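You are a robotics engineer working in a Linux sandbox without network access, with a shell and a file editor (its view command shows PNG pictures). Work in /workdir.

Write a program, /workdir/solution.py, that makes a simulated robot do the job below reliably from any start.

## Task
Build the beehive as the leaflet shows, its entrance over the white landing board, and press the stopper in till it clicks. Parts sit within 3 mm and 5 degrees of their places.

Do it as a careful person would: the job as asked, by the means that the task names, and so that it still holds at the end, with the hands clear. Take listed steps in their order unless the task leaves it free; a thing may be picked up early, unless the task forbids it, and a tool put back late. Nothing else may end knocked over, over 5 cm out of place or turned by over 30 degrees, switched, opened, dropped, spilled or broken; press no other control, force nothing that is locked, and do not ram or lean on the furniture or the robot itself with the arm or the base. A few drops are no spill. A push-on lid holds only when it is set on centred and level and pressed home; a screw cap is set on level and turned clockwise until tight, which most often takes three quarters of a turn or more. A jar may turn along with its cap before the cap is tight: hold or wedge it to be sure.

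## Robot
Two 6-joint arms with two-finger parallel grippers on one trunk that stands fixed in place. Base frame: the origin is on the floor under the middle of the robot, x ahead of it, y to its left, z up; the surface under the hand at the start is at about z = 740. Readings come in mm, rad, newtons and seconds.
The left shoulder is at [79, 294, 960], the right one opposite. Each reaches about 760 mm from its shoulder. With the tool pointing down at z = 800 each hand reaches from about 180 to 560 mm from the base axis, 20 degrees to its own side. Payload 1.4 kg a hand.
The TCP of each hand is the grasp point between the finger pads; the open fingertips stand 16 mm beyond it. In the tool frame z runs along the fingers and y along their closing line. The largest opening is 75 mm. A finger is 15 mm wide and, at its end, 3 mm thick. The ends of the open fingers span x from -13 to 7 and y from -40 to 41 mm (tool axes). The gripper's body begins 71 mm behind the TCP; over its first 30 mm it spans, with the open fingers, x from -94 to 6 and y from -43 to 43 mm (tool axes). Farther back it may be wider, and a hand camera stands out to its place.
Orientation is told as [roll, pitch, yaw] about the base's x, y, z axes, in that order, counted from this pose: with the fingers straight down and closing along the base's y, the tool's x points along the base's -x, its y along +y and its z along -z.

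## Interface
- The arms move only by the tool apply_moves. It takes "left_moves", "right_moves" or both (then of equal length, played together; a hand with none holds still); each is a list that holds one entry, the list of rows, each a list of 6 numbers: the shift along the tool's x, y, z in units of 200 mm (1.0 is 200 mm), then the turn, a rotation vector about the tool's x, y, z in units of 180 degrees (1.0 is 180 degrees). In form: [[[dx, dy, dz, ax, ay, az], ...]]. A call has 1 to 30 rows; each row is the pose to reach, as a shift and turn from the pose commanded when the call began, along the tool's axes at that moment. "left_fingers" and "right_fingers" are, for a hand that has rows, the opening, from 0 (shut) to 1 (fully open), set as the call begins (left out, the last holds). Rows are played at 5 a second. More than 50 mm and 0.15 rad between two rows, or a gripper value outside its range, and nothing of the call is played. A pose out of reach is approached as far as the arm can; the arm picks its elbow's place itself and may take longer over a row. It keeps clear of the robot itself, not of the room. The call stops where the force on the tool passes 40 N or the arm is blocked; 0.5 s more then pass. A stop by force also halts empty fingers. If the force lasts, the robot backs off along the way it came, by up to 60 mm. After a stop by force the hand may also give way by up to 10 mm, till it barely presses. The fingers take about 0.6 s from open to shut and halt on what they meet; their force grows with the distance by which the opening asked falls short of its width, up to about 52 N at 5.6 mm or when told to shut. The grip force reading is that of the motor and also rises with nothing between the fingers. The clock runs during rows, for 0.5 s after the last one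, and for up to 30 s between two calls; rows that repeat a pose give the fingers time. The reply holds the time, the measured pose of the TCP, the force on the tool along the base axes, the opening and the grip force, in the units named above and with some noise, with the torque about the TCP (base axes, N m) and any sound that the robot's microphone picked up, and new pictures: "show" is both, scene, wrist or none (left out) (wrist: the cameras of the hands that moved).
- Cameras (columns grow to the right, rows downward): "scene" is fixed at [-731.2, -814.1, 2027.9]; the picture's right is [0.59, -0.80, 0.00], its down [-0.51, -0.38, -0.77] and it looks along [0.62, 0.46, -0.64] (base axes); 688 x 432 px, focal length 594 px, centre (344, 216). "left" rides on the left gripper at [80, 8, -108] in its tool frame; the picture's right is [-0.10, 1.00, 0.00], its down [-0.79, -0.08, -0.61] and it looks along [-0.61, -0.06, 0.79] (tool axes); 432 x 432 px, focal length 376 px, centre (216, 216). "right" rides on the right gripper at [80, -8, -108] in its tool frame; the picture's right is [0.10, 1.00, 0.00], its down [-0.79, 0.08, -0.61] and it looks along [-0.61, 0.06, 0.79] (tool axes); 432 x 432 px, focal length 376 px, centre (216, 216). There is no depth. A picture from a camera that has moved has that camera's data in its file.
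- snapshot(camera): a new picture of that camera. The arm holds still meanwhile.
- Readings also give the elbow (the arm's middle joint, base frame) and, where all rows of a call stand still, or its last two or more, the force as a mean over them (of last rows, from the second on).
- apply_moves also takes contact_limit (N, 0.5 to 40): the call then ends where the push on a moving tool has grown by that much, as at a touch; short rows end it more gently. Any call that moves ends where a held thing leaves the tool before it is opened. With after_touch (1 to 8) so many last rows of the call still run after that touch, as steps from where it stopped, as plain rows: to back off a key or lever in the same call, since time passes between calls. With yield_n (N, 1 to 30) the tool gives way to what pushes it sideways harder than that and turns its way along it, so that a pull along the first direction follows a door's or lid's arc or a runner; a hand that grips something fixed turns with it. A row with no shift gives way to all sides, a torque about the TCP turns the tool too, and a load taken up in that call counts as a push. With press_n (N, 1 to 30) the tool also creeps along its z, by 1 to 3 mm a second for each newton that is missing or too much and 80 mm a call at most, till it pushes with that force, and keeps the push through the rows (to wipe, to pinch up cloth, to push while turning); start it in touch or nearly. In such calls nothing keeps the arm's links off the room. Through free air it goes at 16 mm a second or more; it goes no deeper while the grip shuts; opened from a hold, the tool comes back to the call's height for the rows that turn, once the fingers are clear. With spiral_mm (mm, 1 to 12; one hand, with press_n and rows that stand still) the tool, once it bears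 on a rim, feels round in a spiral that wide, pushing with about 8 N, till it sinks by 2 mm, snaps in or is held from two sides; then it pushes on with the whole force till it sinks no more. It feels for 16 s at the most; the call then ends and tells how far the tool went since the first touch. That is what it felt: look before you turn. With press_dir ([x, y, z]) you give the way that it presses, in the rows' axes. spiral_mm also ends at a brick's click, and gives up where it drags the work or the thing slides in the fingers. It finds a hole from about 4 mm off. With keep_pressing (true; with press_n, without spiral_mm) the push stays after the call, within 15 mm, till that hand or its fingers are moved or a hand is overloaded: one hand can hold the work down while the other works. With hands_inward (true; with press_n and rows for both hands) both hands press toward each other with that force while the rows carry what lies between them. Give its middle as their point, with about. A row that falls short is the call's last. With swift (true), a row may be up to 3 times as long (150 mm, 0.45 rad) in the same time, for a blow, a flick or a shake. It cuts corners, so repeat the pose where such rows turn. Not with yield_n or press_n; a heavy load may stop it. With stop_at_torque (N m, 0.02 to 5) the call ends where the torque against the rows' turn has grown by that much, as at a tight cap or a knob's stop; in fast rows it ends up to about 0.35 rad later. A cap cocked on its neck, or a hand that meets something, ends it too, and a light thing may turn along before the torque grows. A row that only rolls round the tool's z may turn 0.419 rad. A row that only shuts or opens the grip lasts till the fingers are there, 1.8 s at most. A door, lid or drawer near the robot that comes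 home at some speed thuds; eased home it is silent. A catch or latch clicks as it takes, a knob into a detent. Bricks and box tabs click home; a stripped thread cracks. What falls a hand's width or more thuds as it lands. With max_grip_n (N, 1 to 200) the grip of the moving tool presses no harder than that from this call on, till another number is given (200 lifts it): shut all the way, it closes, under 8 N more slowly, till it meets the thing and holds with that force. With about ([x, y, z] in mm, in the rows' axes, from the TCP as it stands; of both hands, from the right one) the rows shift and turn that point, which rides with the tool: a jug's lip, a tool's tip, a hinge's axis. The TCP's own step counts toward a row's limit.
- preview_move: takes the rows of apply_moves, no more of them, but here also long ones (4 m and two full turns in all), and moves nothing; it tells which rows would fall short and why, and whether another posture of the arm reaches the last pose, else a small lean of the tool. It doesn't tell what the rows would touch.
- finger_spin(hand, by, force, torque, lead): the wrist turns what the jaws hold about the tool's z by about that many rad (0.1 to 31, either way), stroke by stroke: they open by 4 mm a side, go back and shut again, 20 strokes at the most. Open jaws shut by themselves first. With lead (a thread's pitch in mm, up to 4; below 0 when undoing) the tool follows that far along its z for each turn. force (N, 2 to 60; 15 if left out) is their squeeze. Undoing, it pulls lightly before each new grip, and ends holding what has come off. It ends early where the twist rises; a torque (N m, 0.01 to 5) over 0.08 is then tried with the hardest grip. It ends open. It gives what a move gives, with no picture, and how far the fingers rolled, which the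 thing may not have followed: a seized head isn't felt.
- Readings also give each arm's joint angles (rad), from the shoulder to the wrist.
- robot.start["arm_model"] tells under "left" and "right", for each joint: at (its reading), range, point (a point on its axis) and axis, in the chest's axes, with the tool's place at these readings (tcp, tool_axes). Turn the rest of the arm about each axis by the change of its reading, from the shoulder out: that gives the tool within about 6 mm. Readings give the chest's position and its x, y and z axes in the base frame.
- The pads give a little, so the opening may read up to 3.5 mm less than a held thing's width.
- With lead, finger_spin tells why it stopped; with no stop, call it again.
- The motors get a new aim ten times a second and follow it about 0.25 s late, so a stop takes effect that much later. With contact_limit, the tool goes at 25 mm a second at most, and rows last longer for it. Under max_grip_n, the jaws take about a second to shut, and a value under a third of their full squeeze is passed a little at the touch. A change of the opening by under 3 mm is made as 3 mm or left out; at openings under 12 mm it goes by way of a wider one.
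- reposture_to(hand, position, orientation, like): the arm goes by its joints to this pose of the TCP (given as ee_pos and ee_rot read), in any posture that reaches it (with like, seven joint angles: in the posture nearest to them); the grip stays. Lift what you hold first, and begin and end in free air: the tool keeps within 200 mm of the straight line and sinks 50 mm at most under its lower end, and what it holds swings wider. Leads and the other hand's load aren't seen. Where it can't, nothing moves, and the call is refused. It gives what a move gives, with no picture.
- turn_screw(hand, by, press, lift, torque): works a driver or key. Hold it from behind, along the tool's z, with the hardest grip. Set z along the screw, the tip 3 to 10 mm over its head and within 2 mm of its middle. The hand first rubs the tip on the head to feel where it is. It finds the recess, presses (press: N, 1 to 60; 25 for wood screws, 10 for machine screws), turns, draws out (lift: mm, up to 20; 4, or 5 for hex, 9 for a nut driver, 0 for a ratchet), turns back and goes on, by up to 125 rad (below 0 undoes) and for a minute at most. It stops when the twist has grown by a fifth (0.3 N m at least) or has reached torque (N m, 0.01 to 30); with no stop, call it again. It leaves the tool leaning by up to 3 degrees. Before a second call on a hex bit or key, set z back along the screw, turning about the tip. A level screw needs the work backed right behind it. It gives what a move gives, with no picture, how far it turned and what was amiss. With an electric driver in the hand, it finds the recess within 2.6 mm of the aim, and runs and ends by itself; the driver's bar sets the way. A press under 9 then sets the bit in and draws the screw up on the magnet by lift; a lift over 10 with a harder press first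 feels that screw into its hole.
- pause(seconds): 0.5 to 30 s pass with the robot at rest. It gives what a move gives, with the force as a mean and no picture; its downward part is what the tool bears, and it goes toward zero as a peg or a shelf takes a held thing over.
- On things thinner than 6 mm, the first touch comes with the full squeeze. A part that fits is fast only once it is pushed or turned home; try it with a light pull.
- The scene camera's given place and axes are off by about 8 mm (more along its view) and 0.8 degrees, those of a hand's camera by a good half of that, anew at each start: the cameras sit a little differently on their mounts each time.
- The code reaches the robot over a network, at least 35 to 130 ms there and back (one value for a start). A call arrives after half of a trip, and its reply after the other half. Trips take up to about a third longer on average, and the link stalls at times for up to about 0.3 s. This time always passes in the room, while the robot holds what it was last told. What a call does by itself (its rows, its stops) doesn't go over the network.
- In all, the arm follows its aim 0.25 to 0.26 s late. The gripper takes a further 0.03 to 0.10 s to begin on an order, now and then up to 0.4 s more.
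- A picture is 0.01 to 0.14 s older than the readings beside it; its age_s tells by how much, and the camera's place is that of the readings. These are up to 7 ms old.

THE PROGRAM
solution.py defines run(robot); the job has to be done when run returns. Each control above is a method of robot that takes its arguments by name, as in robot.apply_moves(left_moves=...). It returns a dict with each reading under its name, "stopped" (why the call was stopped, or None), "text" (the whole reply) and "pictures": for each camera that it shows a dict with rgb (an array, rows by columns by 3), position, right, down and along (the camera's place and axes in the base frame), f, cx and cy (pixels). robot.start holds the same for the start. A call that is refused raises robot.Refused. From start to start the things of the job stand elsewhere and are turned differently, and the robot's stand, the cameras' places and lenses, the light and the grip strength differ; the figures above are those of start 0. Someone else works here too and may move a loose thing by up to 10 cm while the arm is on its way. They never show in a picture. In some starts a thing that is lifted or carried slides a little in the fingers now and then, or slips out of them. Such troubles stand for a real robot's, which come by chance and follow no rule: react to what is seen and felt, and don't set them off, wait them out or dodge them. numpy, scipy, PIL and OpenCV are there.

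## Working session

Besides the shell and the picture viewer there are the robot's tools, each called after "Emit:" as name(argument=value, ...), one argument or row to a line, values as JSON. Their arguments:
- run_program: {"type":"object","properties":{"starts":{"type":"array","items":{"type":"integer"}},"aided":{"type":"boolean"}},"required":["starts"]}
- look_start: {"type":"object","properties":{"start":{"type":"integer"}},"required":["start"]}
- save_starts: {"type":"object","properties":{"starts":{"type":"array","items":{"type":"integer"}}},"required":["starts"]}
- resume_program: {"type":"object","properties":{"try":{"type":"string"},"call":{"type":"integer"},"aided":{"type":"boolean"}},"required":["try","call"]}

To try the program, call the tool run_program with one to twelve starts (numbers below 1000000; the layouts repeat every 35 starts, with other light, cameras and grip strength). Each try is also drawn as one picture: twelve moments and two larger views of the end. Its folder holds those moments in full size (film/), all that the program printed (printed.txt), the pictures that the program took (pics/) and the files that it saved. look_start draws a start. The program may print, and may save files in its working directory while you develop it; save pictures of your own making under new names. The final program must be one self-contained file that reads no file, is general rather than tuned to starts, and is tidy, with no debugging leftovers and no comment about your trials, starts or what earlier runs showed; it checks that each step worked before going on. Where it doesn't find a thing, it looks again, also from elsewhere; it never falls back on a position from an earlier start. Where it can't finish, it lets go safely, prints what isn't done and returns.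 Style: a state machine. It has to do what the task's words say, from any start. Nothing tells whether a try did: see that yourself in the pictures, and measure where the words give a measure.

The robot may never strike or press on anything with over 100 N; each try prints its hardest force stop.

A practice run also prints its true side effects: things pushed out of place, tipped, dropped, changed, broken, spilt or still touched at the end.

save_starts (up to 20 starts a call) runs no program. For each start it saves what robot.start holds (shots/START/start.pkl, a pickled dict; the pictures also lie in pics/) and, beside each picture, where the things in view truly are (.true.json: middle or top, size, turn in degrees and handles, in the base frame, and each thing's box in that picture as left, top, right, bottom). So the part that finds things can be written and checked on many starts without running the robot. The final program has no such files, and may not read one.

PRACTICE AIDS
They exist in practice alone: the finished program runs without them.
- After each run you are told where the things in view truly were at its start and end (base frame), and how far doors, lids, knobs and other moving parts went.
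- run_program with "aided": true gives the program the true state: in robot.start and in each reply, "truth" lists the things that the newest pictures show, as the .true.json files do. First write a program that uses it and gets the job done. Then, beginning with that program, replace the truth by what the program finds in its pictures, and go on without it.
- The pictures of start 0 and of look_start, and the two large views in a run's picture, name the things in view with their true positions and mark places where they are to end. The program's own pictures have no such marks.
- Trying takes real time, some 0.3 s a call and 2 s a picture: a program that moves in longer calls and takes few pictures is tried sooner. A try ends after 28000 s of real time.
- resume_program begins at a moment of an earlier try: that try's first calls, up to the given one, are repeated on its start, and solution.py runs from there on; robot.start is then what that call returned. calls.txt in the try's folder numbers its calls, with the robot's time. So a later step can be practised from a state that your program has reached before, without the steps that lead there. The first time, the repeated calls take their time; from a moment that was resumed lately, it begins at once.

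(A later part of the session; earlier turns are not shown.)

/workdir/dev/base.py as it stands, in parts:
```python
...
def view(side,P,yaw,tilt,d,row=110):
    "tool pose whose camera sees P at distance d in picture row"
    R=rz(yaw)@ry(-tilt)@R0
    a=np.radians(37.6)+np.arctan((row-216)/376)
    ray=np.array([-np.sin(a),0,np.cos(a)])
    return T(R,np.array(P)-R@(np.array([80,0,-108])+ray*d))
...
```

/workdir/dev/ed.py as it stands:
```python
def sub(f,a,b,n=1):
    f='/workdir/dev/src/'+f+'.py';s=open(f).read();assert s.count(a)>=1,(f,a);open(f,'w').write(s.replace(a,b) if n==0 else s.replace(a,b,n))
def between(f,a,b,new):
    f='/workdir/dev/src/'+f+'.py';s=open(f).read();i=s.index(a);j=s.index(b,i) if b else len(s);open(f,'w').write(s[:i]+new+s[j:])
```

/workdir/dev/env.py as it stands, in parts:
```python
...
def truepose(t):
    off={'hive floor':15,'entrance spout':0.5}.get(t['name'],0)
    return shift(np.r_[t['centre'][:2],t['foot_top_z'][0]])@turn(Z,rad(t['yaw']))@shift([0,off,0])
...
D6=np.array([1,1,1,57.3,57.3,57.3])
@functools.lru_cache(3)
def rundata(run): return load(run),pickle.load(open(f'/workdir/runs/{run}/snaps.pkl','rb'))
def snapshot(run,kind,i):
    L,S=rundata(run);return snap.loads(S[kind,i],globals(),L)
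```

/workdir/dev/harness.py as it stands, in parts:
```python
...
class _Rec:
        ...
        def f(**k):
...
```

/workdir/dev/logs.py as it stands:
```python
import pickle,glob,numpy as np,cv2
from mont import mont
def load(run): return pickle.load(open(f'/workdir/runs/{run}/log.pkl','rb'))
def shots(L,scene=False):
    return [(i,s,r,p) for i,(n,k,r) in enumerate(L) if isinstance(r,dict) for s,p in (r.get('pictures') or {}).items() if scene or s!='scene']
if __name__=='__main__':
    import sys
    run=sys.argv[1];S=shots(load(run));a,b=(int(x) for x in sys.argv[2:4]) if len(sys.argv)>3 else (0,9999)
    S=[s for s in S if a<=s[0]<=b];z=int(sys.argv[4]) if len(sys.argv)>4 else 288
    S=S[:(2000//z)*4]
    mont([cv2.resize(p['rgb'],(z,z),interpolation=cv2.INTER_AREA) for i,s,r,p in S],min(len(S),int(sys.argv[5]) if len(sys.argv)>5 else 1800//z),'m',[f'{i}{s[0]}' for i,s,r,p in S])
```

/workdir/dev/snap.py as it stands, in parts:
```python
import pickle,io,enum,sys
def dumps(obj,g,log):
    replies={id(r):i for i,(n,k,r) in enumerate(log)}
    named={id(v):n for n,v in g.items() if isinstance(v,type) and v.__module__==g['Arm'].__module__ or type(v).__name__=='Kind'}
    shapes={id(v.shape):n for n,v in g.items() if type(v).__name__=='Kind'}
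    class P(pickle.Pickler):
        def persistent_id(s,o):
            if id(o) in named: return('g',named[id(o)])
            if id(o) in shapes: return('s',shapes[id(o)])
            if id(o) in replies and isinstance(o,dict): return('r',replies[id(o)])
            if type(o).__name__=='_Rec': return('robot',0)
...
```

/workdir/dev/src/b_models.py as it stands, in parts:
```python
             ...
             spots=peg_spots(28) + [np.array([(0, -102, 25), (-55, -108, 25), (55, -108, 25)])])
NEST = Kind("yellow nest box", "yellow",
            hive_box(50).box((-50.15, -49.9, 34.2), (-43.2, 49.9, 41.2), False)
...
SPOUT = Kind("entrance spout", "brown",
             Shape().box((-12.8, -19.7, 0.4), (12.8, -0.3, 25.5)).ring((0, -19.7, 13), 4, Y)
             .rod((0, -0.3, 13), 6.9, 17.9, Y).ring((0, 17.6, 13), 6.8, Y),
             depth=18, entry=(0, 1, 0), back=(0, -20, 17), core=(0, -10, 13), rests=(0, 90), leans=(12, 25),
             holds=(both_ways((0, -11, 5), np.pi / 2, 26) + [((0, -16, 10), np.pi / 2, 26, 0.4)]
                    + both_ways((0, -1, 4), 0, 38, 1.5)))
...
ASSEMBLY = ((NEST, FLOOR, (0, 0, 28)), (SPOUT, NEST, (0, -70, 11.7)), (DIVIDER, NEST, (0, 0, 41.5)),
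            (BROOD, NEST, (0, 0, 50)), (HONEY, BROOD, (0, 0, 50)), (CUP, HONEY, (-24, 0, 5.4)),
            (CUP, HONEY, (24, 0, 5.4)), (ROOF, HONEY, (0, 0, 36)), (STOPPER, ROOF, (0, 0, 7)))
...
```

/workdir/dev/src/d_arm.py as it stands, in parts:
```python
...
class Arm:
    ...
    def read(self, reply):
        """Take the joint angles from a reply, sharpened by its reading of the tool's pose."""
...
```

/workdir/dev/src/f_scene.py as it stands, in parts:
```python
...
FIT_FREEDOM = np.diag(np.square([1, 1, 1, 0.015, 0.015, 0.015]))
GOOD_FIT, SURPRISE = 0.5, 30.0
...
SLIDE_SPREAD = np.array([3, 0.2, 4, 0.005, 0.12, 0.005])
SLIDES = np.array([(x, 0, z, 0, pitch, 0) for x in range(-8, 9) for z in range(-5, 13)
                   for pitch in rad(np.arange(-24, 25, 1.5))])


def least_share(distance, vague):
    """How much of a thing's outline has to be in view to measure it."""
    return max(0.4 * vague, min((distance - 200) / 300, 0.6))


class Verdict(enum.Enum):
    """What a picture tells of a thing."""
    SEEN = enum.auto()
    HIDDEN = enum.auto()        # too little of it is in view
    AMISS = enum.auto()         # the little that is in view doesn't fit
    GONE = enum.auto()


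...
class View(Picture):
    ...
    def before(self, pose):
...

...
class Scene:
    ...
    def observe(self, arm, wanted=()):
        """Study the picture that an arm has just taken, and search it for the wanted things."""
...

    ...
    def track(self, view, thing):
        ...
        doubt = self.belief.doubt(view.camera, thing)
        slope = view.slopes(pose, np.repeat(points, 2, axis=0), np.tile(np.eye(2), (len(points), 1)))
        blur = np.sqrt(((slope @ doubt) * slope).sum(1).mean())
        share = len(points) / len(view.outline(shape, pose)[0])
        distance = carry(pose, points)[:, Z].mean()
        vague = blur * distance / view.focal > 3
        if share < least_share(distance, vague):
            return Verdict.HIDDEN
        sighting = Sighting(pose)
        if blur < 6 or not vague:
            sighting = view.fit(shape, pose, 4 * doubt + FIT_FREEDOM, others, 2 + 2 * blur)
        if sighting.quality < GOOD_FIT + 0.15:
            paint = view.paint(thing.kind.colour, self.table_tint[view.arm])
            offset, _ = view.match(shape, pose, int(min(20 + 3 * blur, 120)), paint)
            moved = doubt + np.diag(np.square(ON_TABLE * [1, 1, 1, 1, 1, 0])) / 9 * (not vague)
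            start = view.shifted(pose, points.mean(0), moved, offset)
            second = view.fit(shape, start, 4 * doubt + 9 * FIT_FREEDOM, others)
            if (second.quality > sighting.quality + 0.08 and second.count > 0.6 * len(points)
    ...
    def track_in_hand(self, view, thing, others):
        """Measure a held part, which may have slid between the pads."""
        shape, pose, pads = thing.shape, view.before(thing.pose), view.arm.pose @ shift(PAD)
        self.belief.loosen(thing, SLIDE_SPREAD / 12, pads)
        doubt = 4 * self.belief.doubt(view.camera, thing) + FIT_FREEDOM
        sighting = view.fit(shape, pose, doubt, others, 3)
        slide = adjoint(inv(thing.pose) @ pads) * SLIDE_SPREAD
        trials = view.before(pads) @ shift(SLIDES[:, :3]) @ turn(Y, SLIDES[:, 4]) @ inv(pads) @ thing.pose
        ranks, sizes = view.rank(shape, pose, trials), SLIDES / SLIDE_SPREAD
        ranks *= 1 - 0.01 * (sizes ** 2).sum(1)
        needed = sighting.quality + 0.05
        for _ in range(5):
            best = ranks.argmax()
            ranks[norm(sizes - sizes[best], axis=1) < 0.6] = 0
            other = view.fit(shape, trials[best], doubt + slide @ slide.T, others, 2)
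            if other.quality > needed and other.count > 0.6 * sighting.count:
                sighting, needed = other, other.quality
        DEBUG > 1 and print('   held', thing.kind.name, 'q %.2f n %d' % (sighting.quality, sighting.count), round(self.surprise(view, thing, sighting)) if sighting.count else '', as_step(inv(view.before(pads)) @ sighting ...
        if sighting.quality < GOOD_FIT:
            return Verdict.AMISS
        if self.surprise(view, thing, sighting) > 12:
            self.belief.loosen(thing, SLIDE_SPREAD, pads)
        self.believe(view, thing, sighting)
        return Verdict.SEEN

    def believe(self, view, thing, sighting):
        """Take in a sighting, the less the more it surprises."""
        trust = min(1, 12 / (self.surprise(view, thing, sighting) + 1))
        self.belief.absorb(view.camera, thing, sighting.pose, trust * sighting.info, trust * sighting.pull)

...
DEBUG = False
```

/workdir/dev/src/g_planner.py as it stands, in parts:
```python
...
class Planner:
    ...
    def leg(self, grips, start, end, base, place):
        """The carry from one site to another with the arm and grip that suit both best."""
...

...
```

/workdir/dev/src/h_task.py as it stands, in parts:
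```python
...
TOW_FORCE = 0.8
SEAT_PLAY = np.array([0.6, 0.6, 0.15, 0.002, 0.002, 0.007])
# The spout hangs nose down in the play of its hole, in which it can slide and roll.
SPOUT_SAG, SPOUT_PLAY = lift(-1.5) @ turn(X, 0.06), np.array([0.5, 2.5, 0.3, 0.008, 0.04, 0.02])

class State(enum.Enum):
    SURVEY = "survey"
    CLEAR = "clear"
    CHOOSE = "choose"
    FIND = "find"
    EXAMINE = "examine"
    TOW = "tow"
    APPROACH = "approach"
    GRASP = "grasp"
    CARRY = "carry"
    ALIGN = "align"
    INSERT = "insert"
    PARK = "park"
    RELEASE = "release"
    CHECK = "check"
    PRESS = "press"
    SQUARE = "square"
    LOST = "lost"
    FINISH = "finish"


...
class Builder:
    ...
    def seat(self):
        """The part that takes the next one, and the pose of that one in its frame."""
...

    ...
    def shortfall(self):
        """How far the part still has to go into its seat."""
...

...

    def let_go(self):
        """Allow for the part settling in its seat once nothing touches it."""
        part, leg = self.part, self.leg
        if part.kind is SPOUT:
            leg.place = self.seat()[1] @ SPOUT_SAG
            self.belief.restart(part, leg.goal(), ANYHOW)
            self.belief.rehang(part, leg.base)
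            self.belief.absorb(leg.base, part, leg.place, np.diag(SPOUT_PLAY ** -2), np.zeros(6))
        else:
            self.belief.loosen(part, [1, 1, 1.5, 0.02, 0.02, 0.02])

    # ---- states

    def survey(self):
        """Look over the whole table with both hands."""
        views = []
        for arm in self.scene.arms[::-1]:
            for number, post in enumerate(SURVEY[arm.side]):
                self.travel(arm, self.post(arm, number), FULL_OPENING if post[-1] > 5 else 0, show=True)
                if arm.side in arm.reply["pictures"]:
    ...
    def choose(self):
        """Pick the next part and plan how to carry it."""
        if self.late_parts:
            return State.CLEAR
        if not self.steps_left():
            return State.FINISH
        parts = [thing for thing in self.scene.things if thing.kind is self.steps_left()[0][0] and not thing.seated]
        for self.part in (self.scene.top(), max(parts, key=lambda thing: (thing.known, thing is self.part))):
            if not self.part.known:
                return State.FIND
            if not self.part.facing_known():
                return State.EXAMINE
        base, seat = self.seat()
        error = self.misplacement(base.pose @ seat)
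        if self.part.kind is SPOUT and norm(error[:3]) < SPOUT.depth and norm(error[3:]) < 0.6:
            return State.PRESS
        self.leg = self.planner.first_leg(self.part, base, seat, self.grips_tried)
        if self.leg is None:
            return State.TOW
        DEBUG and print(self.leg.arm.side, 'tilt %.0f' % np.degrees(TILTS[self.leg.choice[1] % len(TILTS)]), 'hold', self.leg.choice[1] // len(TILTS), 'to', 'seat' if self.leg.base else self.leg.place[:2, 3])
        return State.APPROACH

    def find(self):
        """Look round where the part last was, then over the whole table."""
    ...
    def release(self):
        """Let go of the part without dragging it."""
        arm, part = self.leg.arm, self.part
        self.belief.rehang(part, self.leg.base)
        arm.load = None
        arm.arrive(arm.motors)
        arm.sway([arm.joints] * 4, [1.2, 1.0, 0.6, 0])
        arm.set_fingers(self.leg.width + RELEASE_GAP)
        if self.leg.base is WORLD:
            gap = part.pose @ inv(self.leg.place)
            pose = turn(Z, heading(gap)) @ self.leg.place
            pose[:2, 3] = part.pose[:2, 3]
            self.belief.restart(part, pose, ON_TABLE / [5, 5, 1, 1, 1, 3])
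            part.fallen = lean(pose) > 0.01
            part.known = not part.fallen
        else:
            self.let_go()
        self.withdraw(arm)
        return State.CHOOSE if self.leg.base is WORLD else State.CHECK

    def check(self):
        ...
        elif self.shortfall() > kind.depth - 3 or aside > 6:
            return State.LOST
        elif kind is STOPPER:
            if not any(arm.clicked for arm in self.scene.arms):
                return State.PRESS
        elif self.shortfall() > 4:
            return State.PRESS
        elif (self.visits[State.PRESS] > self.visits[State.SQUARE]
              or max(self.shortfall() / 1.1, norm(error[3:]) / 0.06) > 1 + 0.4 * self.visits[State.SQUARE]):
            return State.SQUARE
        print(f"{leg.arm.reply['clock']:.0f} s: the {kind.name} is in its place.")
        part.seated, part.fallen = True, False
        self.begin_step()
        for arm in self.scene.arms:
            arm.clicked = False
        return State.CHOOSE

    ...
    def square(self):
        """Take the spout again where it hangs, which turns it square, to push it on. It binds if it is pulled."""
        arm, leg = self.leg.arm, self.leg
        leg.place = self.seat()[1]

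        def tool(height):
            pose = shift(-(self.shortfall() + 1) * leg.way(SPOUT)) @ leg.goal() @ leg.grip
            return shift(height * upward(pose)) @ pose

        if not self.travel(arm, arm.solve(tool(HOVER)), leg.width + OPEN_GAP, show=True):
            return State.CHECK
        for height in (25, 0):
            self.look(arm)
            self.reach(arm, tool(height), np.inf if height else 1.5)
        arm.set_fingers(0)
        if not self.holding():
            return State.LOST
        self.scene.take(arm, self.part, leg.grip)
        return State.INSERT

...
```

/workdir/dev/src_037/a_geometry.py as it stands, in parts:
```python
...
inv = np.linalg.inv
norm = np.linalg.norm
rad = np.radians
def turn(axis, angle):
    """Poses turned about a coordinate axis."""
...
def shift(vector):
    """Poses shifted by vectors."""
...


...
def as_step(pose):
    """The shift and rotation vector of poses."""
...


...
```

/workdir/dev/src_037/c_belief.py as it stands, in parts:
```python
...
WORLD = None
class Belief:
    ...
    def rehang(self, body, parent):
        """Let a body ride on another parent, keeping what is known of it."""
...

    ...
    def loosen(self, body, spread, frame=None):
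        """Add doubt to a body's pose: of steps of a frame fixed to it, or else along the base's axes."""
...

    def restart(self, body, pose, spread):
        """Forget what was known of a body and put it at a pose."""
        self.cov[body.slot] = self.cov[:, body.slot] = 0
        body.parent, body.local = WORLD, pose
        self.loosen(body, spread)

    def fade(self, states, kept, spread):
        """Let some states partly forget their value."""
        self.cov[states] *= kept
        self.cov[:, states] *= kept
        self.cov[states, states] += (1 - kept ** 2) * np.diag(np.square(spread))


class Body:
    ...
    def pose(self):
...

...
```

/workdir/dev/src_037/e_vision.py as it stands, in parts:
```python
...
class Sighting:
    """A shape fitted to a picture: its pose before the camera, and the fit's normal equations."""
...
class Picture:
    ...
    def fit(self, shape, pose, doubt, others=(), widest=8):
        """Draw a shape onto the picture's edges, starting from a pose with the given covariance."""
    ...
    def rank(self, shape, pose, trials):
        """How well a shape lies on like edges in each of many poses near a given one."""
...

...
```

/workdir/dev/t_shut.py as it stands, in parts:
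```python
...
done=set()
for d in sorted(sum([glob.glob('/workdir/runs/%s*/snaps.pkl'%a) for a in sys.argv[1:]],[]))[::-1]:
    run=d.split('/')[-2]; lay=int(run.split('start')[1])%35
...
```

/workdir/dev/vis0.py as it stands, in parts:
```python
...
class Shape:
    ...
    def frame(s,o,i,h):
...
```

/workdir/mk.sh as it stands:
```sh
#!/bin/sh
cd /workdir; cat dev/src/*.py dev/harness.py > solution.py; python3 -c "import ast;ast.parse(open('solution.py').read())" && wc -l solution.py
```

```bash
cd /workdir/dev; rm -rf src_039; cp -r src src_039; python3 - <<'E'
from ed import *
between('c_belief','    def restart(','    def fade(','''    def restart(self, body, local, spread, parent=WORLD):
        """Forget what was known of a body and put it at a pose."""
        self.cov[body.slot] = self.cov[:, body.slot] = 0
        body.parent, body.local = parent, local
        self.loosen(body, spread, None if parent is WORLD else body.pose)

''')
sub('f_scene','''                   for pitch in rad(np.arange(-24, 25, 1.5))])
''','''                   for pitch in rad(np.arange(-24, 25, 1.5))])
# How the spout may hang in its hole, nose down: so far out, and rolled. The poses are in the nest box's frame.
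HANG_STEPS = np.array(list(itertools.product(np.arange(0, 15, 0.5), rad(np.arange(-21, 22, 3)))))
HANGS = np.array([shift([0, -70, 23.2]) @ turn(X, 1.08 / (SPOUT.depth - out)) @ turn(Y, roll)
                  @ shift([0, -0.8 - out, -13]) for out, roll in HANG_STEPS])
HANG_PLAY = np.array([0.5, 1.0, 0.3, 0.008, 0.04, 0.02])
''')
sub('f_scene','''        sighting = Sighting(pose)
        if blur < 6''','''        if thing.kind is SPOUT and isinstance(thing.parent, Thing) and not thing.seated:
            return self.track_in_hole(view, thing, others)
        sighting = Sighting(pose)
        if blur < 6''')
sub('f_scene','''    def believe(self''','''    def track_in_hole(self, view, thing, others):
        """Measure the spout, which may have slid and rolled in its hole."""
        self.belief.restart(thing, thing.local, HANG_PLAY, thing.parent)
        doubt, trials = self.belief.doubt(view.camera, thing), view.before(thing.parent.pose) @ HANGS
        ranks = view.rank(thing.shape, view.before(thing.pose), trials)
        finds = [(view.fit(thing.shape, trials[k], doubt + FIT_FREEDOM / 9, others, 2), HANGS[k])
                 for k in peaks(ranks, HANG_STEPS / (2, 0.15))]
        DEBUG > 1 and print('   hangs', [(HANG_STEPS[k] * (1, 57.3), round(f.quality, 2), f.count) for k, (f, _) in zip(peaks(view.rank(thing.shape, view.before(thing.pose), trials), HANG_STEPS / (2, 0.15)), finds)])
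        sighting, hang = max(finds, key=lambda find: find[0].quality)
        if sighting.quality < GOOD_FIT + 0.1:
            return Verdict.GONE
        thing.local = hang
        self.believe(view, thing, sighting)
        return Verdict.SEEN

    def believe(self''')
sub('f_scene','''        ranks, sizes = view.rank(shape, pose, trials), SLIDES / SLIDE_SPREAD
        ranks *= 1 - 0.01 * (sizes ** 2).sum(1)
        needed = sighting.quality + 0.05
        for _ in range(5):
            best = ranks.argmax()
            ranks[norm(sizes - sizes[best], axis=1) < 0.6] = 0
            other''','''        sizes, needed = SLIDES / SLIDE_SPREAD, sighting.quality + 0.05
        for best in peaks(view.rank(shape, pose, trials) * (1 - 0.01 * (sizes ** 2).sum(1)), sizes / 0.6):
            other''')
sub('f_scene','''class Verdict(''','''def peaks(ranks, places):
    """The numbers of the five best trials that lie a unit or more apart."""
    for _ in range(5):
        best = ranks.argmax()
        ranks = ranks * (norm(places - places[best], axis=1) >= 1)
        yield best


class Verdict(''')
E
cat > t_hang.py <<'E'
from env import *
import env,re
env.DEBUG=2*('-d' in sys.argv)
rows=[]
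for d in sorted(sum([glob.glob('/workdir/runs/%s*/snaps.pkl'%a) for a in sys.argv[1:] if a[0]!='-'],[])):
    run=d.split('/')[-2]; L,S=rundata(run); out=open(d.replace('snaps.pkl','out.txt')).read()
    states=[(int(m[2]),m[1]) for m in re.finditer(r'^([A-Z]+) #(\d+)',out,re.M)]
    o=[]
    for k,i in sorted(S):
        if k!='look' or i>200: continue
        T={t['name']:t for t in L[i][2].get('truth') or []}
        if 'entrance spout' not in T or 'yellow nest box' not in T: continue
        s,nest=T['entrance spout'],T['yellow nest box']; rel=turn(Z,-rad(nest['yaw']))[:3,:3]@(np.array(s['centre'])-nest['centre'])
        if not(66<-rel[1]<86 and abs(rel[0])<4 and abs(rel[2]+6)<4): continue
        b,arm,a=snapshot(run,'look',i); p=b.part
        if p.kind is not SPOUT or arm.load or p.seated: continue
        b.belief.restart(p,shift(ASSEMBLY[1][2]),HANG_PLAY,b.scene.things[1]); p.known=True
        v=b.scene.observe(arm,*a); e=as_step(inv(shift(ASSEMBLY[1][2]))@p.local)*D6
        st=[n for j,n in states if j<i][-1]
        line='%s %d %s %s d%.0f true %.1f/%d meas %.1f roll %.1f'%(run,i,st,v.verdicts[p].name,norm(v.before(p.pose)[:3,3]),-rel[1]-71,s['tilt'],-e[1],e[4])
        print(line, '  <<<<' if v.verdicts[p] is Verdict.SEEN and abs(-rel[1]-71+e[1])>2 else '')
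E
time python3 t_hang.py 039 038 037
```

```text
037_start58 66 RELEASE SEEN d218 true 1.2/3 meas 0.6 roll 3.2 
037_start58 67 PRESS SEEN d206 true 1.2/3 meas 0.9 roll 1.4 
037_start58 69 PRESS SEEN d175 true 1.2/3 meas 0.9 roll 1.3 
037_start58 76 PRESS SEEN d225 true 0.2/3 meas 0.2 roll -0.4 
037_start59 85 RELEASE SEEN d199 true 0.0/3 meas 0.4 roll 2.5 
037_start60 81 RELEASE SEEN d201 true 8.0/16 meas 7.7 roll 11.5 
037_start60 82 CHECK SEEN d227 true 8.0/16 meas 7.8 roll 12.4 
037_start60 83 CHECK SEEN d235 true 8.0/16 meas 8.0 roll 12.6 
037_start60 84 CHECK GONE d229 true 8.0/16 meas -0.0 roll 0.0 
037_start60 86 LOST GONE d278 true 8.0/16 meas -0.0 roll 0.0 
037_start60 89 FIND SEEN d281 true 8.0/16 meas 7.9 roll 12.4 
037_start60 92 FIND SEEN d317 true 8.0/16 meas 7.7 roll 14.5 
037_start60 93 FIND SEEN d233 true 8.0/16 meas 7.6 roll 12.7 
037_start60 94 FIND HIDDEN d640 true 8.0/16 meas -0.0 roll 0.0 
037_start60 95 FIND HIDDEN d635 true 8.0/16 meas -0.0 roll 0.0 
037_start60 96 FIND HIDDEN d483 true 8.0/16 meas -0.0 roll 0.0 
037_start60 97 FIND HIDDEN d490 true 8.0/16 meas -0.0 roll 0.0 
037_start60 98 FIND GONE d392 true 8.0/16 meas -0.0 roll 0.0 
037_start60 99 FIND HIDDEN d375 true 8.0/16 meas -0.0 roll 0.0 
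037_start60 102 FIND HIDDEN d554 true 8.0/16 meas -0.0 roll 0.0 
037_start60 103 FIND HIDDEN d552 true 8.0/16 meas -0.0 roll 0.0 
037_start60 104 FIND HIDDEN d408 true 8.0/16 meas -0.0 roll 0.0 
037_start60 105 FIND HIDDEN d439 true 8.0/16 meas -0.0 roll 0.0 
037_start60 106 FIND SEEN d361 true 8.0/16 meas 7.6 roll 10.9 
037_start60 107 FIND HIDDEN d330 true 8.0/16 meas -0.0 roll 0.0 
037_start60 108 FIND SEEN d276 true 8.0/16 meas 8.2 roll 12.0 
037_start60 109 FIND SEEN d305 true 8.0/16 meas 7.8 roll 12.4 
037_start60 110 FIND SEEN d236 true 8.0/16 meas 7.9 roll 10.4 
037_start60 113 FIND HIDDEN d606 true 8.0/16 meas -0.0 roll 0.0 
037_start60 114 FIND HIDDEN d575 true 8.0/16 meas -0.0 roll 0.0 
037_start60 115 FIND HIDDEN d438 true 8.0/16 meas -0.0 roll 0.0 
037_start60 116 FIND HIDDEN d473 true 8.0/16 meas -0.0 roll 0.0 
037_start60 117 FIND HIDDEN d407 true 8.0/16 meas -0.0 roll 0.0 
037_start60 118 FIND GONE d371 true 8.0/16 meas -0.0 roll 0.0 
037_start60 121 FIND HIDDEN d594 true 8.0/16 meas -0.0 roll 0.0 
037_start60 122 FIND HIDDEN d603 true 8.0/16 meas -0.0 roll 0.0 
037_start60 123 FIND HIDDEN d453 true 8.0/16 meas -0.0 roll 0.0 
037_start60 124 FIND HIDDEN d463 true 8.0/16 meas -0.0 roll 0.0 
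037_start60 125 FIND SEEN d346 true 8.0/16 meas 7.9 roll 12.1 
037_start60 126 FIND HIDDEN d332 true 8.0/16 meas -0.0 roll 0.0 
037_start60 129 FIND SEEN d292 true 8.0/16 meas 8.3 roll 13.6 
037_start60 130 FIND SEEN d311 true 8.0/16 meas 8.2 roll 12.7 
037_start60 131 FIND SEEN d232 true 8.0/16 meas 8.1 roll 12.6 
037_start60 132 FIND HIDDEN d642 true 8.0/16 meas -0.0 roll 0.0 
037_start60 133 FIND HIDDEN d633 true 8.0/16 meas -0.0 roll 0.0 
037_start60 134 FIND HIDDEN d482 true 8.0/16 meas -0.0 roll 0.0 
037_start60 135 FIND HIDDEN d489 true 8.0/16 meas -0.0 roll 0.0 
037_start60 136 FIND GONE d392 true 8.0/16 meas -0.0 roll 0.0 
037_start60 137 FIND HIDDEN d375 true 8.0/16 meas -0.0 roll 0.0 
037_start60 140 FIND HIDDEN d557 true 8.0/16 meas -0.0 roll 0.0 
037_start60 141 FIND HIDDEN d549 true 8.0/16 meas -0.0 roll 0.0 
037_start60 142 FIND HIDDEN d404 true 8.0/16 meas -0.0 roll 0.0 
037_start60 143 FIND HIDDEN d437 true 8.0/16 meas -0.0 roll 0.0 
037_start60 144 FIND SEEN d362 true 8.0/16 meas 7.5 roll 12.1 
037_start60 145 FIND HIDDEN d328 true 8.0/16 meas -0.0 roll 0.0 
037_start60 146 FIND GONE d275 true 8.0/16 meas -0.0 roll 0.0 
037_start60 147 FIND SEEN d307 true 8.0/16 meas 7.8 roll 12.0 
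037_start60 148 FIND SEEN d228 true 8.0/16 meas 8.0 roll 12.3 
037_start60 151 FIND HIDDEN d608 true 8.0/16 meas -0.0 roll 0.0 
037_start60 152 FIND HIDDEN d576 true 8.0/16 meas -0.0 roll 0.0 
037_start60 153 FIND HIDDEN d439 true 8.0/16 meas -0.0 roll 0.0 
037_start60 154 FIND HIDDEN d475 true 8.0/16 meas -0.0 roll 0.0 
037_start60 155 FIND HIDDEN d406 true 8.0/16 meas -0.0 roll 0.0 
037_start60 156 FIND GONE d368 true 8.0/16 meas -0.0 roll 0.0 
037_start60 159 FIND HIDDEN d595 true 8.0/16 meas -0.0 roll 0.0 
037_start60 160 FIND HIDDEN d606 true 8.0/16 meas -0.0 roll 0.0 
037_start60 161 FIND HIDDEN d456 true 8.0/16 meas -0.0 roll 0.0 
037_start60 162 FIND HIDDEN d464 true 8.0/16 meas -0.0 roll 0.0 
037_start60 163 FIND GONE d348 true 8.0/16 meas -0.0 roll 0.0 
037_start60 164 FIND HIDDEN d335 true 8.0/16 meas -0.0 roll 0.0 
037_start60 165 FIND SEEN d288 true 8.0/16 meas 8.1 roll 14.5 
037_start60 168 FIND SEEN d323 true 8.0/16 meas 8.3 roll 13.7 
037_start60 171 FIND SEEN d229 true 8.0/16 meas 8.1 roll 12.5 
037_start60 174 FIND HIDDEN d644 true 8.0/16 meas -0.0 roll 0.0 
037_start60 175 FIND HIDDEN d636 true 8.0/16 meas -0.0 roll 0.0 
037_start60 176 FIND HIDDEN d485 true 8.0/16 meas -0.0 roll 0.0 
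037_start60 177 FIND HIDDEN d491 true 8.0/16 meas -0.0 roll 0.0 
037_start60 178 FIND GONE d393 true 8.0/16 meas -0.0 roll 0.0 
037_start60 179 FIND HIDDEN d375 true 8.0/16 meas -0.0 roll 0.0 
037_start60 182 FIND HIDDEN d557 true 8.0/16 meas -0.0 roll 0.0 
037_start60 183 FIND HIDDEN d550 true 8.0/16 meas -0.0 roll 0.0 
037_start60 184 FIND HIDDEN d409 true 8.0/16 meas -0.0 roll 0.0 
037_start60 185 FIND HIDDEN d439 true 8.0/16 meas -0.0 roll 0.0 
037_start60 186 FIND SEEN d363 true 8.0/16 meas 7.8 roll 10.3 
037_start60 187 FIND HIDDEN d330 true 8.0/16 meas -0.0 roll 0.0 
037_start62 79 RELEASE SEEN d202 true 0.5/3 meas 0.6 roll -0.5 
037_start62 80 PRESS SEEN d197 true 0.5/3 meas 0.9 roll -3.1 
037_start62 82 PRESS SEEN d166 true 0.5/3 meas 0.4 roll 0.2 
037_start62 88 PRESS SEEN d214 true 0.5/4 meas 0.1 roll 1.1 
037_start63 85 RELEASE SEEN d200 true 0.0/3 meas -0.2 roll 1.1 
037_start64 87 RELEASE SEEN d204 true 0.3/3 meas 0.0 roll -0.5 
037_start65 84 RELEASE SEEN d204 true -0.1/3 meas -0.1 roll -0.4 
037_start66 79 RELEASE SEEN d207 true 0.4/3 meas 0.3 roll -0.0 
037_start66 82 PRESS SEEN d193 true 0.4/3 meas 0.2 roll -0.1 
037_start66 84 PRESS SEEN d164 true 0.4/3 meas 0.2 roll -0.0 
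037_start66 92 PRESS SEEN d207 true 0.4/3 meas 0.0 roll 0.0 
038_start19 69 RELEASE SEEN d198 true -0.3/3 meas 0.2 roll 2.5 
038_start19 90 APPROACH GONE d207 true -0.3/3 meas -0.0 roll 0.0 
038_start19 92 APPROACH SEEN d171 true -0.3/3 meas 0.3 roll 0.5 
038_start19 94 APPROACH SEEN d152 true -0.3/3 meas 0.2 roll 2.6 
038_start19 122 RELEASE SEEN d198 true -0.4/4 meas 0.2 roll 0.1 
038_start19 143 APPROACH GONE d203 true 0.6/4 meas -0.0 roll 0.0 
038_start19 145 APPROACH HIDDEN d175 true 0.6/4 meas -0.0 roll 0.0 
038_start19 146 FIND HIDDEN d310 true 0.6/4 meas -0.0 roll 0.0 
038_start19 147 FIND HIDDEN d337 true 0.6/4 meas -0.0 roll 0.0 
038_start19 150 FIND SEEN d272 true 0.6/4 meas -0.2 roll 2.0 
038_start19 151 FIND HIDDEN d674 true 0.6/4 meas -0.0 roll 0.0 
038_start19 152 FIND HIDDEN d651 true 0.6/4 meas -0.0 roll 0.0 
038_start19 153 FIND HIDDEN d510 true 0.6/4 meas -0.0 roll 0.0 
038_start19 154 FIND HIDDEN d538 true 0.6/4 meas -0.0 roll 0.0 
038_start19 155 FIND HIDDEN d448 true 0.6/4 meas -0.0 roll 0.0 
038_start19 156 FIND HIDDEN d415 true 0.6/4 meas -0.0 roll 0.0 
038_start19 159 FIND HIDDEN d604 true 0.6/4 meas -0.0 roll 0.0 
038_start19 160 FIND HIDDEN d578 true 0.6/4 meas -0.0 roll 0.0 
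038_start19 161 FIND HIDDEN d430 true 0.6/4 meas -0.0 roll 0.0 
038_start19 162 FIND HIDDEN d488 true 0.6/4 meas -0.0 roll 0.0 
038_start19 163 FIND HIDDEN d440 true 0.6/4 meas -0.0 roll 0.0 
038_start19 164 FIND HIDDEN d385 true 0.6/4 meas -0.0 roll 0.0 
038_start19 168 FIND SEEN d323 true 0.6/4 meas 0.4 roll 0.1 
038_start19 169 FIND SEEN d347 true 0.6/4 meas 0.0 roll 1.2 
038_start19 172 FIND SEEN d256 true 0.6/4 meas -0.3 roll 1.8 
038_start19 175 FIND HIDDEN d640 true 0.6/4 meas -0.0 roll 0.0 
038_start19 176 FIND HIDDEN d593 true 0.6/4 meas -0.0 roll 0.0 
038_start19 177 FIND HIDDEN d470 true 0.6/4 meas -0.0 roll 0.0 
038_start19 178 FIND HIDDEN d527 true 0.6/4 meas -0.0 roll 0.0 
038_start19 179 FIND HIDDEN d472 true 0.6/4 meas -0.0 roll 0.0 
038_start19 180 FIND HIDDEN d421 true 0.6/4 meas -0.0 roll 0.0 
038_start19 183 FIND HIDDEN d652 true 0.6/4 meas -0.0 roll 0.0 
038_start19 184 FIND HIDDEN d647 true 0.6/4 meas -0.0 roll 0.0 
038_start19 185 FIND HIDDEN d480 true 0.6/4 meas -0.0 roll 0.0 
038_start19 186 FIND HIDDEN d516 true 0.6/4 meas -0.0 roll 0.0 
038_start19 187 FIND HIDDEN d412 true 0.6/4 meas -0.0 roll 0.0 
038_start19 188 FIND HIDDEN d370 true 0.6/4 meas -0.0 roll 0.0 
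038_start19 191 FIND SEEN d320 true 0.6/4 meas -0.2 roll 2.0 
038_start19 194 FIND SEEN d335 true 0.6/4 meas 0.1 roll 1.6 
038_start19 197 FIND SEEN d270 true 0.6/4 meas 0.2 roll 0.8 
038_start19 198 FIND HIDDEN d676 true 0.6/4 meas -0.0 roll 0.0 
038_start19 199 FIND HIDDEN d652 true 0.6/4 meas -0.0 roll 0.0 
038_start19 200 FIND HIDDEN d510 true 0.6/4 meas -0.0 roll 0.0 
038_start59 82 RELEASE SEEN d198 true 0.0/3 meas 0.9 roll 0.1 
038_start59 105 APPROACH SEEN d205 true 0.0/3 meas 0.3 roll 2.6 
038_start59 107 APPROACH SEEN d179 true 0.0/3 meas 0.5 roll 2.4 
038_start59 109 APPROACH SEEN d151 true 0.0/3 meas 0.6 roll 2.5 
038_start59 121 RELEASE SEEN d205 true 0.0/4 meas 0.3 roll 3.5 
038_start59 144 APPROACH SEEN d206 true 0.0/4 meas 0.1 roll 3.5 
038_start59 146 APPROACH SEEN d178 true 0.0/4 meas 0.2 roll 3.5 
038_start59 148 APPROACH SEEN d150 true 0.0/4 meas 0.3 roll 3.3 
038_start59 169 RELEASE SEEN d203 true 1.0/4 meas 0.3 roll -0.3 
038_start59 192 APPROACH SEEN d204 true 1.0/4 meas 0.2 roll -0.3 
038_start59 194 APPROACH SEEN d176 true 1.0/4 meas 0.3 roll -0.3 
038_start59 198 APPROACH SEEN d154 true 1.0/4 meas 0.4 roll -0.2 
038_start60 70 RELEASE SEEN d206 true 1.0/3 meas 0.0 roll -1.0 
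038_start60 95 APPROACH SEEN d204 true 1.0/3 meas -0.3 roll -1.2 
038_start60 97 APPROACH SEEN d181 true 1.0/3 meas 0.3 roll -1.1 
038_start60 99 APPROACH SEEN d168 true 1.0/3 meas -0.2 roll -1.4 
038_start60 116 RELEASE HIDDEN d136 true 2.0/11 meas -0.0 roll 0.0 
038_start60 117 APPROACH HIDDEN d134 true 2.0/11 meas -0.0 roll 0.0 
038_start60 119 APPROACH HIDDEN d122 true 2.0/11 meas -0.0 roll 0.0 
038_start60 123 APPROACH HIDDEN d120 true 2.0/12 meas -0.0 roll 0.0 
038_start60 125 GRASP HIDDEN d133 true 2.0/12 meas -0.0 roll 0.0 
038_start60 128 APPROACH HIDDEN d229 true 2.0/12 meas -0.0 roll 0.0 
038_start60 129 FIND GONE d336 true 2.0/12 meas -0.0 roll 0.0 
038_start60 130 FIND GONE d371 true 2.0/12 meas -0.0 roll 0.0 
038_start60 136 FIND HIDDEN d634 true 2.0/12 meas -0.0 roll 0.0 
038_start60 138 FIND HIDDEN d618 true 2.0/12 meas -0.0 roll 0.0 
038_start60 140 FIND HIDDEN d458 true 2.0/12 meas -0.0 roll 0.0 
038_start60 142 FIND HIDDEN d469 true 2.0/12 meas -0.0 roll 0.0 
038_start60 144 FIND GONE d352 true 2.0/12 meas -0.0 roll 0.0 
038_start60 146 FIND HIDDEN d332 true 2.0/12 meas -0.0 roll 0.0 
038_start60 149 FIND HIDDEN d555 true 2.0/12 meas -0.0 roll 0.0 
038_start60 150 FIND HIDDEN d552 true 2.0/12 meas -0.0 roll 0.0 
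038_start60 151 FIND HIDDEN d407 true 2.0/12 meas -0.0 roll 0.0 
038_start60 152 FIND HIDDEN d441 true 2.0/12 meas -0.0 roll 0.0 
038_start60 153 FIND GONE d363 true 2.0/12 meas -0.0 roll 0.0 
038_start7 55 RELEASE SEEN d216 true 1.0/3 meas -0.4 roll -0.4 
038_start7 78 APPROACH SEEN d208 true 1.0/3 meas -0.4 roll 0.5 
038_start7 80 APPROACH SEEN d184 true 1.0/3 meas -0.1 roll 0.1 
038_start7 82 APPROACH SEEN d170 true 1.0/3 meas -0.0 roll -0.2 
038_start7 100 RELEASE SEEN d209 true 1.2/4 meas -0.1 roll 0.3 
038_start7 121 APPROACH SEEN d205 true 1.0/5 meas 0.1 roll 0.6 
038_start7 123 APPROACH SEEN d184 true 1.0/5 meas 0.4 roll 3.6 
038_start7 125 APPROACH SEEN d169 true 1.0/5 meas 1.0 roll 3.9 
039_start11 77 RELEASE SEEN d208 true 9.4/8 meas 8.1 roll -1.7 
039_start11 78 CHECK SEEN d228 true 9.4/8 meas 8.3 roll -2.1 
039_start11 79 CHECK GONE d231 true 9.4/8 meas -0.0 roll 0.0 
039_start11 80 CHECK SEEN d227 true 9.4/8 meas 8.2 roll -0.3 
039_start11 82 LOST SEEN d273 true 9.4/8 meas 8.2 roll -0.4 
039_start11 84 PRESS SEEN d184 true 9.4/8 meas 8.4 roll -2.3 
039_start11 86 PRESS SEEN d157 true 9.4/8 meas 8.8 roll -4.1 
039_start11 93 PRESS SEEN d209 true 0.3/4 meas 0.1 roll -1.6 
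039_start11 94 SQUARE SEEN d209 true 0.3/4 meas -0.3 roll -3.9 
039_start11 96 SQUARE SEEN d185 true 0.3/4 meas -0.2 roll -2.9 
039_start11 105 RELEASE SEEN d209 true 0.4/3 meas -0.1 roll -0.8 
039_start16 69 RELEASE SEEN d211 true 2.0/4 meas 1.4 roll 0.0 
039_start16 70 SQUARE SEEN d214 true 2.0/4 meas 1.6 roll 0.1 
039_start16 72 SQUARE SEEN d192 true 2.0/4 meas 1.1 roll 0.9 
039_start16 80 RELEASE SEEN d217 true 6.0/5 meas 5.3 roll -0.9 
039_start16 81 CHECK SEEN d230 true 6.0/5 meas 5.2 roll -0.7 
039_start19 71 RELEASE SEEN d199 true 5.7/5 meas 5.3 roll -2.5 
039_start19 72 PRESS SEEN d170 true 5.7/5 meas 5.3 roll -2.2 
039_start19 74 PRESS SEEN d142 true 5.7/5 meas 5.0 roll 0.6 
039_start19 82 PRESS SEEN d186 true -0.4/3 meas -0.1 roll 0.6 
039_start19 83 SQUARE SEEN d199 true -0.4/3 meas 0.1 roll -0.8 
039_start19 85 SQUARE SEEN d173 true -0.4/3 meas 0.1 roll -2.7 
039_start19 92 RELEASE SEEN d201 true -0.3/3 meas 0.3 roll 2.8 
039_start2 50 RELEASE SEEN d199 true 7.4/6 meas 6.3 roll -0.6 
039_start2 51 SQUARE SEEN d202 true 7.4/6 meas 6.3 roll -0.4 
039_start2 53 SQUARE SEEN d177 true 7.4/6 meas 6.5 roll 0.7 
039_start2 62 RELEASE SEEN d204 true 6.5/6 meas 6.3 roll 2.5 
039_start2 63 CHECK SEEN d232 true 6.5/6 meas 6.4 roll 1.5 
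039_start2 64 CHECK SEEN d228 true 6.5/6 meas 6.3 roll 2.0 
039_start2 65 CHECK SEEN d234 true 6.5/6 meas 7.1 roll 0.5 
039_start2 67 LOST SEEN d280 true 6.5/6 meas 6.8 roll 2.5 
039_start2 70 PRESS SEEN d173 true 6.5/6 meas 6.7 roll 6.2 
039_start2 72 PRESS SEEN d147 true 6.5/6 meas 6.6 roll 1.3 
039_start2 80 PRESS GONE d197 true 0.2/3 meas -0.0 roll 0.0 
039_start28 73 RELEASE SEEN d205 true 5.0/5 meas 4.1 roll 1.2 
039_start28 74 CHECK SEEN d230 true 5.0/5 meas 4.4 roll 0.6 
039_start31 73 RELEASE SEEN d199 true 6.5/6 meas 6.2 roll -1.0 
039_start31 74 CHECK SEEN d231 true 6.5/6 meas 6.4 roll -2.3 
039_start31 75 CHECK SEEN d232 true 6.5/6 meas 6.5 roll 1.0 
039_start31 76 CHECK SEEN d230 true 6.5/6 meas 6.2 roll -1.4 
039_start31 78 LOST SEEN d278 true 6.5/6 meas 6.4 roll -1.7 
039_start31 81 PRESS SEEN d177 true 6.5/6 meas 6.9 roll -1.6 
039_start31 83 PRESS SEEN d152 true -0.5/5 meas -0.4 roll -4.4 
039_start31 91 PRESS GONE d211 true 1.3/16 meas -0.0 roll 0.0 
039_start31 92 CHECK SEEN d233 true 1.3/16 meas 0.7 roll -14.6 
039_start31 95 SQUARE SEEN d200 true 1.3/16 meas 0.6 roll -11.5 
039_start31 97 SQUARE SEEN d180 true 1.3/16 meas 0.8 roll -12.7 
039_start31 104 RELEASE SEEN d203 true 1.4/3 meas -0.0 roll 0.1 
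039_start60 78 RELEASE SEEN d206 true 9.0/7 meas 7.4 roll -0.5 
039_start60 79 SQUARE SEEN d208 true 9.0/7 meas 7.4 roll -0.4 
039_start60 81 SQUARE SEEN d183 true 9.0/7 meas 7.5 roll -0.3 
039_start60 90 RELEASE SEEN d209 true 9.0/7 meas 8.0 roll -1.0 
039_start60 91 CHECK SEEN d227 true 9.0/7 meas 8.1 roll -0.9 
039_start60 92 CHECK GONE d235 true 9.0/7 meas -0.0 roll 0.0 
039_start60 93 CHECK SEEN d222 true 9.0/7 meas 8.2 roll 0.1 
039_start60 95 LOST SEEN d260 true 9.0/7 meas 7.8 roll -1.1 
039_start60 96 PRESS SEEN d190 true 9.0/7 meas 8.3 roll -1.1 
039_start60 98 PRESS SEEN d158 true 9.0/7 meas 8.3 roll -1.2 
039_start60 106 PRESS SEEN d209 true 0.0/5 meas 0.2 roll -4.4 
039_start7 56 RELEASE SEEN d216 true 4.1/5 meas 3.9 roll 1.5 
real	0m28.262s
user	0m50.915s
sys	0m1.579s
```

```bash
cd /workdir/dev; python3 - <<'E'
from ed import *
between('h_task','# The spout hangs nose down','\n\nclass State','')
between('h_task','    def let_go(self):','    # ---- states','')
sub('h_task','''        else:
            self.let_go()
''','''        else:
            self.belief.loosen(part, SETTLING)
''')
sub('h_task','''        self.let_go()
''','''        self.belief.loosen(part, SETTLING)
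''')
sub('h_task','''SEAT_PLAY =''','''SETTLING = np.array([1, 1, 1.5, 0.02, 0.02, 0.02])
SEAT_PLAY =''')
sub('h_task','''        if self.part.kind is SPOUT and norm(error[:3]) < SPOUT.depth and norm(error[3:]) < 0.6:
            return State.PRESS
''','''        if self.part.kind is SPOUT and self.visits[State.CHECK] and norm(error[:3]) < 16 and norm(error[3:]) < 0.6:
            self.belief.rehang(self.part, base)
            self.leg.base, self.leg.place = base, seat
            return State.PRESS
''')
sub('h_task','''max(self.shortfall() / 1.1, norm(error[3:]) / 0.06)''','''max(self.shortfall() / 1.1, abs(error[4]) / 0.06)''')
sub('h_task','''        arm, leg = self.leg.arm, self.leg
        leg.place = self.seat()[1]
''','''        arm, leg = self.leg.arm, self.leg
''')
E
sed -n 8,22p src/h_task.py; grep -n "def choose" -A22 src/h_task.py
```

```text
    "right": ((225, -430, 985, 0, -2), (370, -430, 1005, 0, 8), (370, -250, 1005, 0, 8),
              (235, -250, 985, 0, -3), (225, -80, 985, 0.15, -2), (330, -70, 1005, 0.1, 8)),
}
# Offsets of the tries to find a seat's mouth: along the camera's view, where it is least sure, and across.
FEELS = np.array([(0, 0), (0, 0), (-1.7, 0), (1.7, 0), (0, 1.5), (0, -1.5), (-3.2, 0), (3.2, 0)])
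PRESS_FORCES = {SPOUT: (4.5,), STOPPER: (14, 20, 25, 30, 35, 39, 43)}
TOW_FORCE = 0.8
SETTLING = np.array([1, 1, 1.5, 0.02, 0.02, 0.02])
SEAT_PLAY = np.array([0.6, 0.6, 0.15, 0.002, 0.002, 0.007])


class State(enum.Enum):
    SURVEY = "survey"
    CLEAR = "clear"
    CHOOSE = "choose"
195:    def choose(self):
196-        """Pick the next part and plan how to carry it."""
197-        if self.late_parts:
198-            return State.CLEAR
199-        if not self.steps_left():
200-            return State.FINISH
201-        parts = [thing for thing in self.scene.things if thing.kind is self.steps_left()[0][0] and not thing.seated]
202-        for self.part in (self.scene.top(), max(parts, key=lambda thing: (thing.known, thing is self.part))):
203-            if not self.part.known:
204-                return State.FIND
205-            if not self.part.facing_known():
206-                return State.EXAMINE
207-        base, seat = self.seat()
208-        error = self.misplacement(base.pose @ seat)
209-        if self.part.kind is SPOUT and self.visits[State.CHECK] and norm(error[:3]) < 16 and norm(error[3:]) < 0.6:
210-            self.belief.rehang(self.part, base)
211-            self.leg.base, self.leg.place = base, seat
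212-            return State.PRESS
213-        self.leg = self.planner.first_leg(self.part, base, seat, self.grips_tried)
214-        if self.leg is None:
215-            return State.TOW
216-        DEBUG and print(self.leg.arm.side, 'tilt %.0f' % np.degrees(TILTS[self.leg.choice[1] % len(TILTS)]), 'hold', self.leg.choice[1] // len(TILTS), 'to', 'seat' if self.leg.base else self.leg.place[:2, 3])
217-        return State.APPROACH
```

```bash
cd /workdir/dev; python3 - <<'E'
from ed import *
between('h_task','        if self.part.kind is SPOUT and self.visits[State.CHECK]','        self.leg = self.planner.first_leg','''        hanging = self.part.kind is SPOUT and norm(error[:3]) < 16 and norm(error[3:]) < 0.6
        if hanging and self.leg and self.leg.base is base:
            self.belief.rehang(self.part, base)
            return State.PRESS
''')
E
cd ..; ./mk.sh
```

```text
2371 solution.py
```

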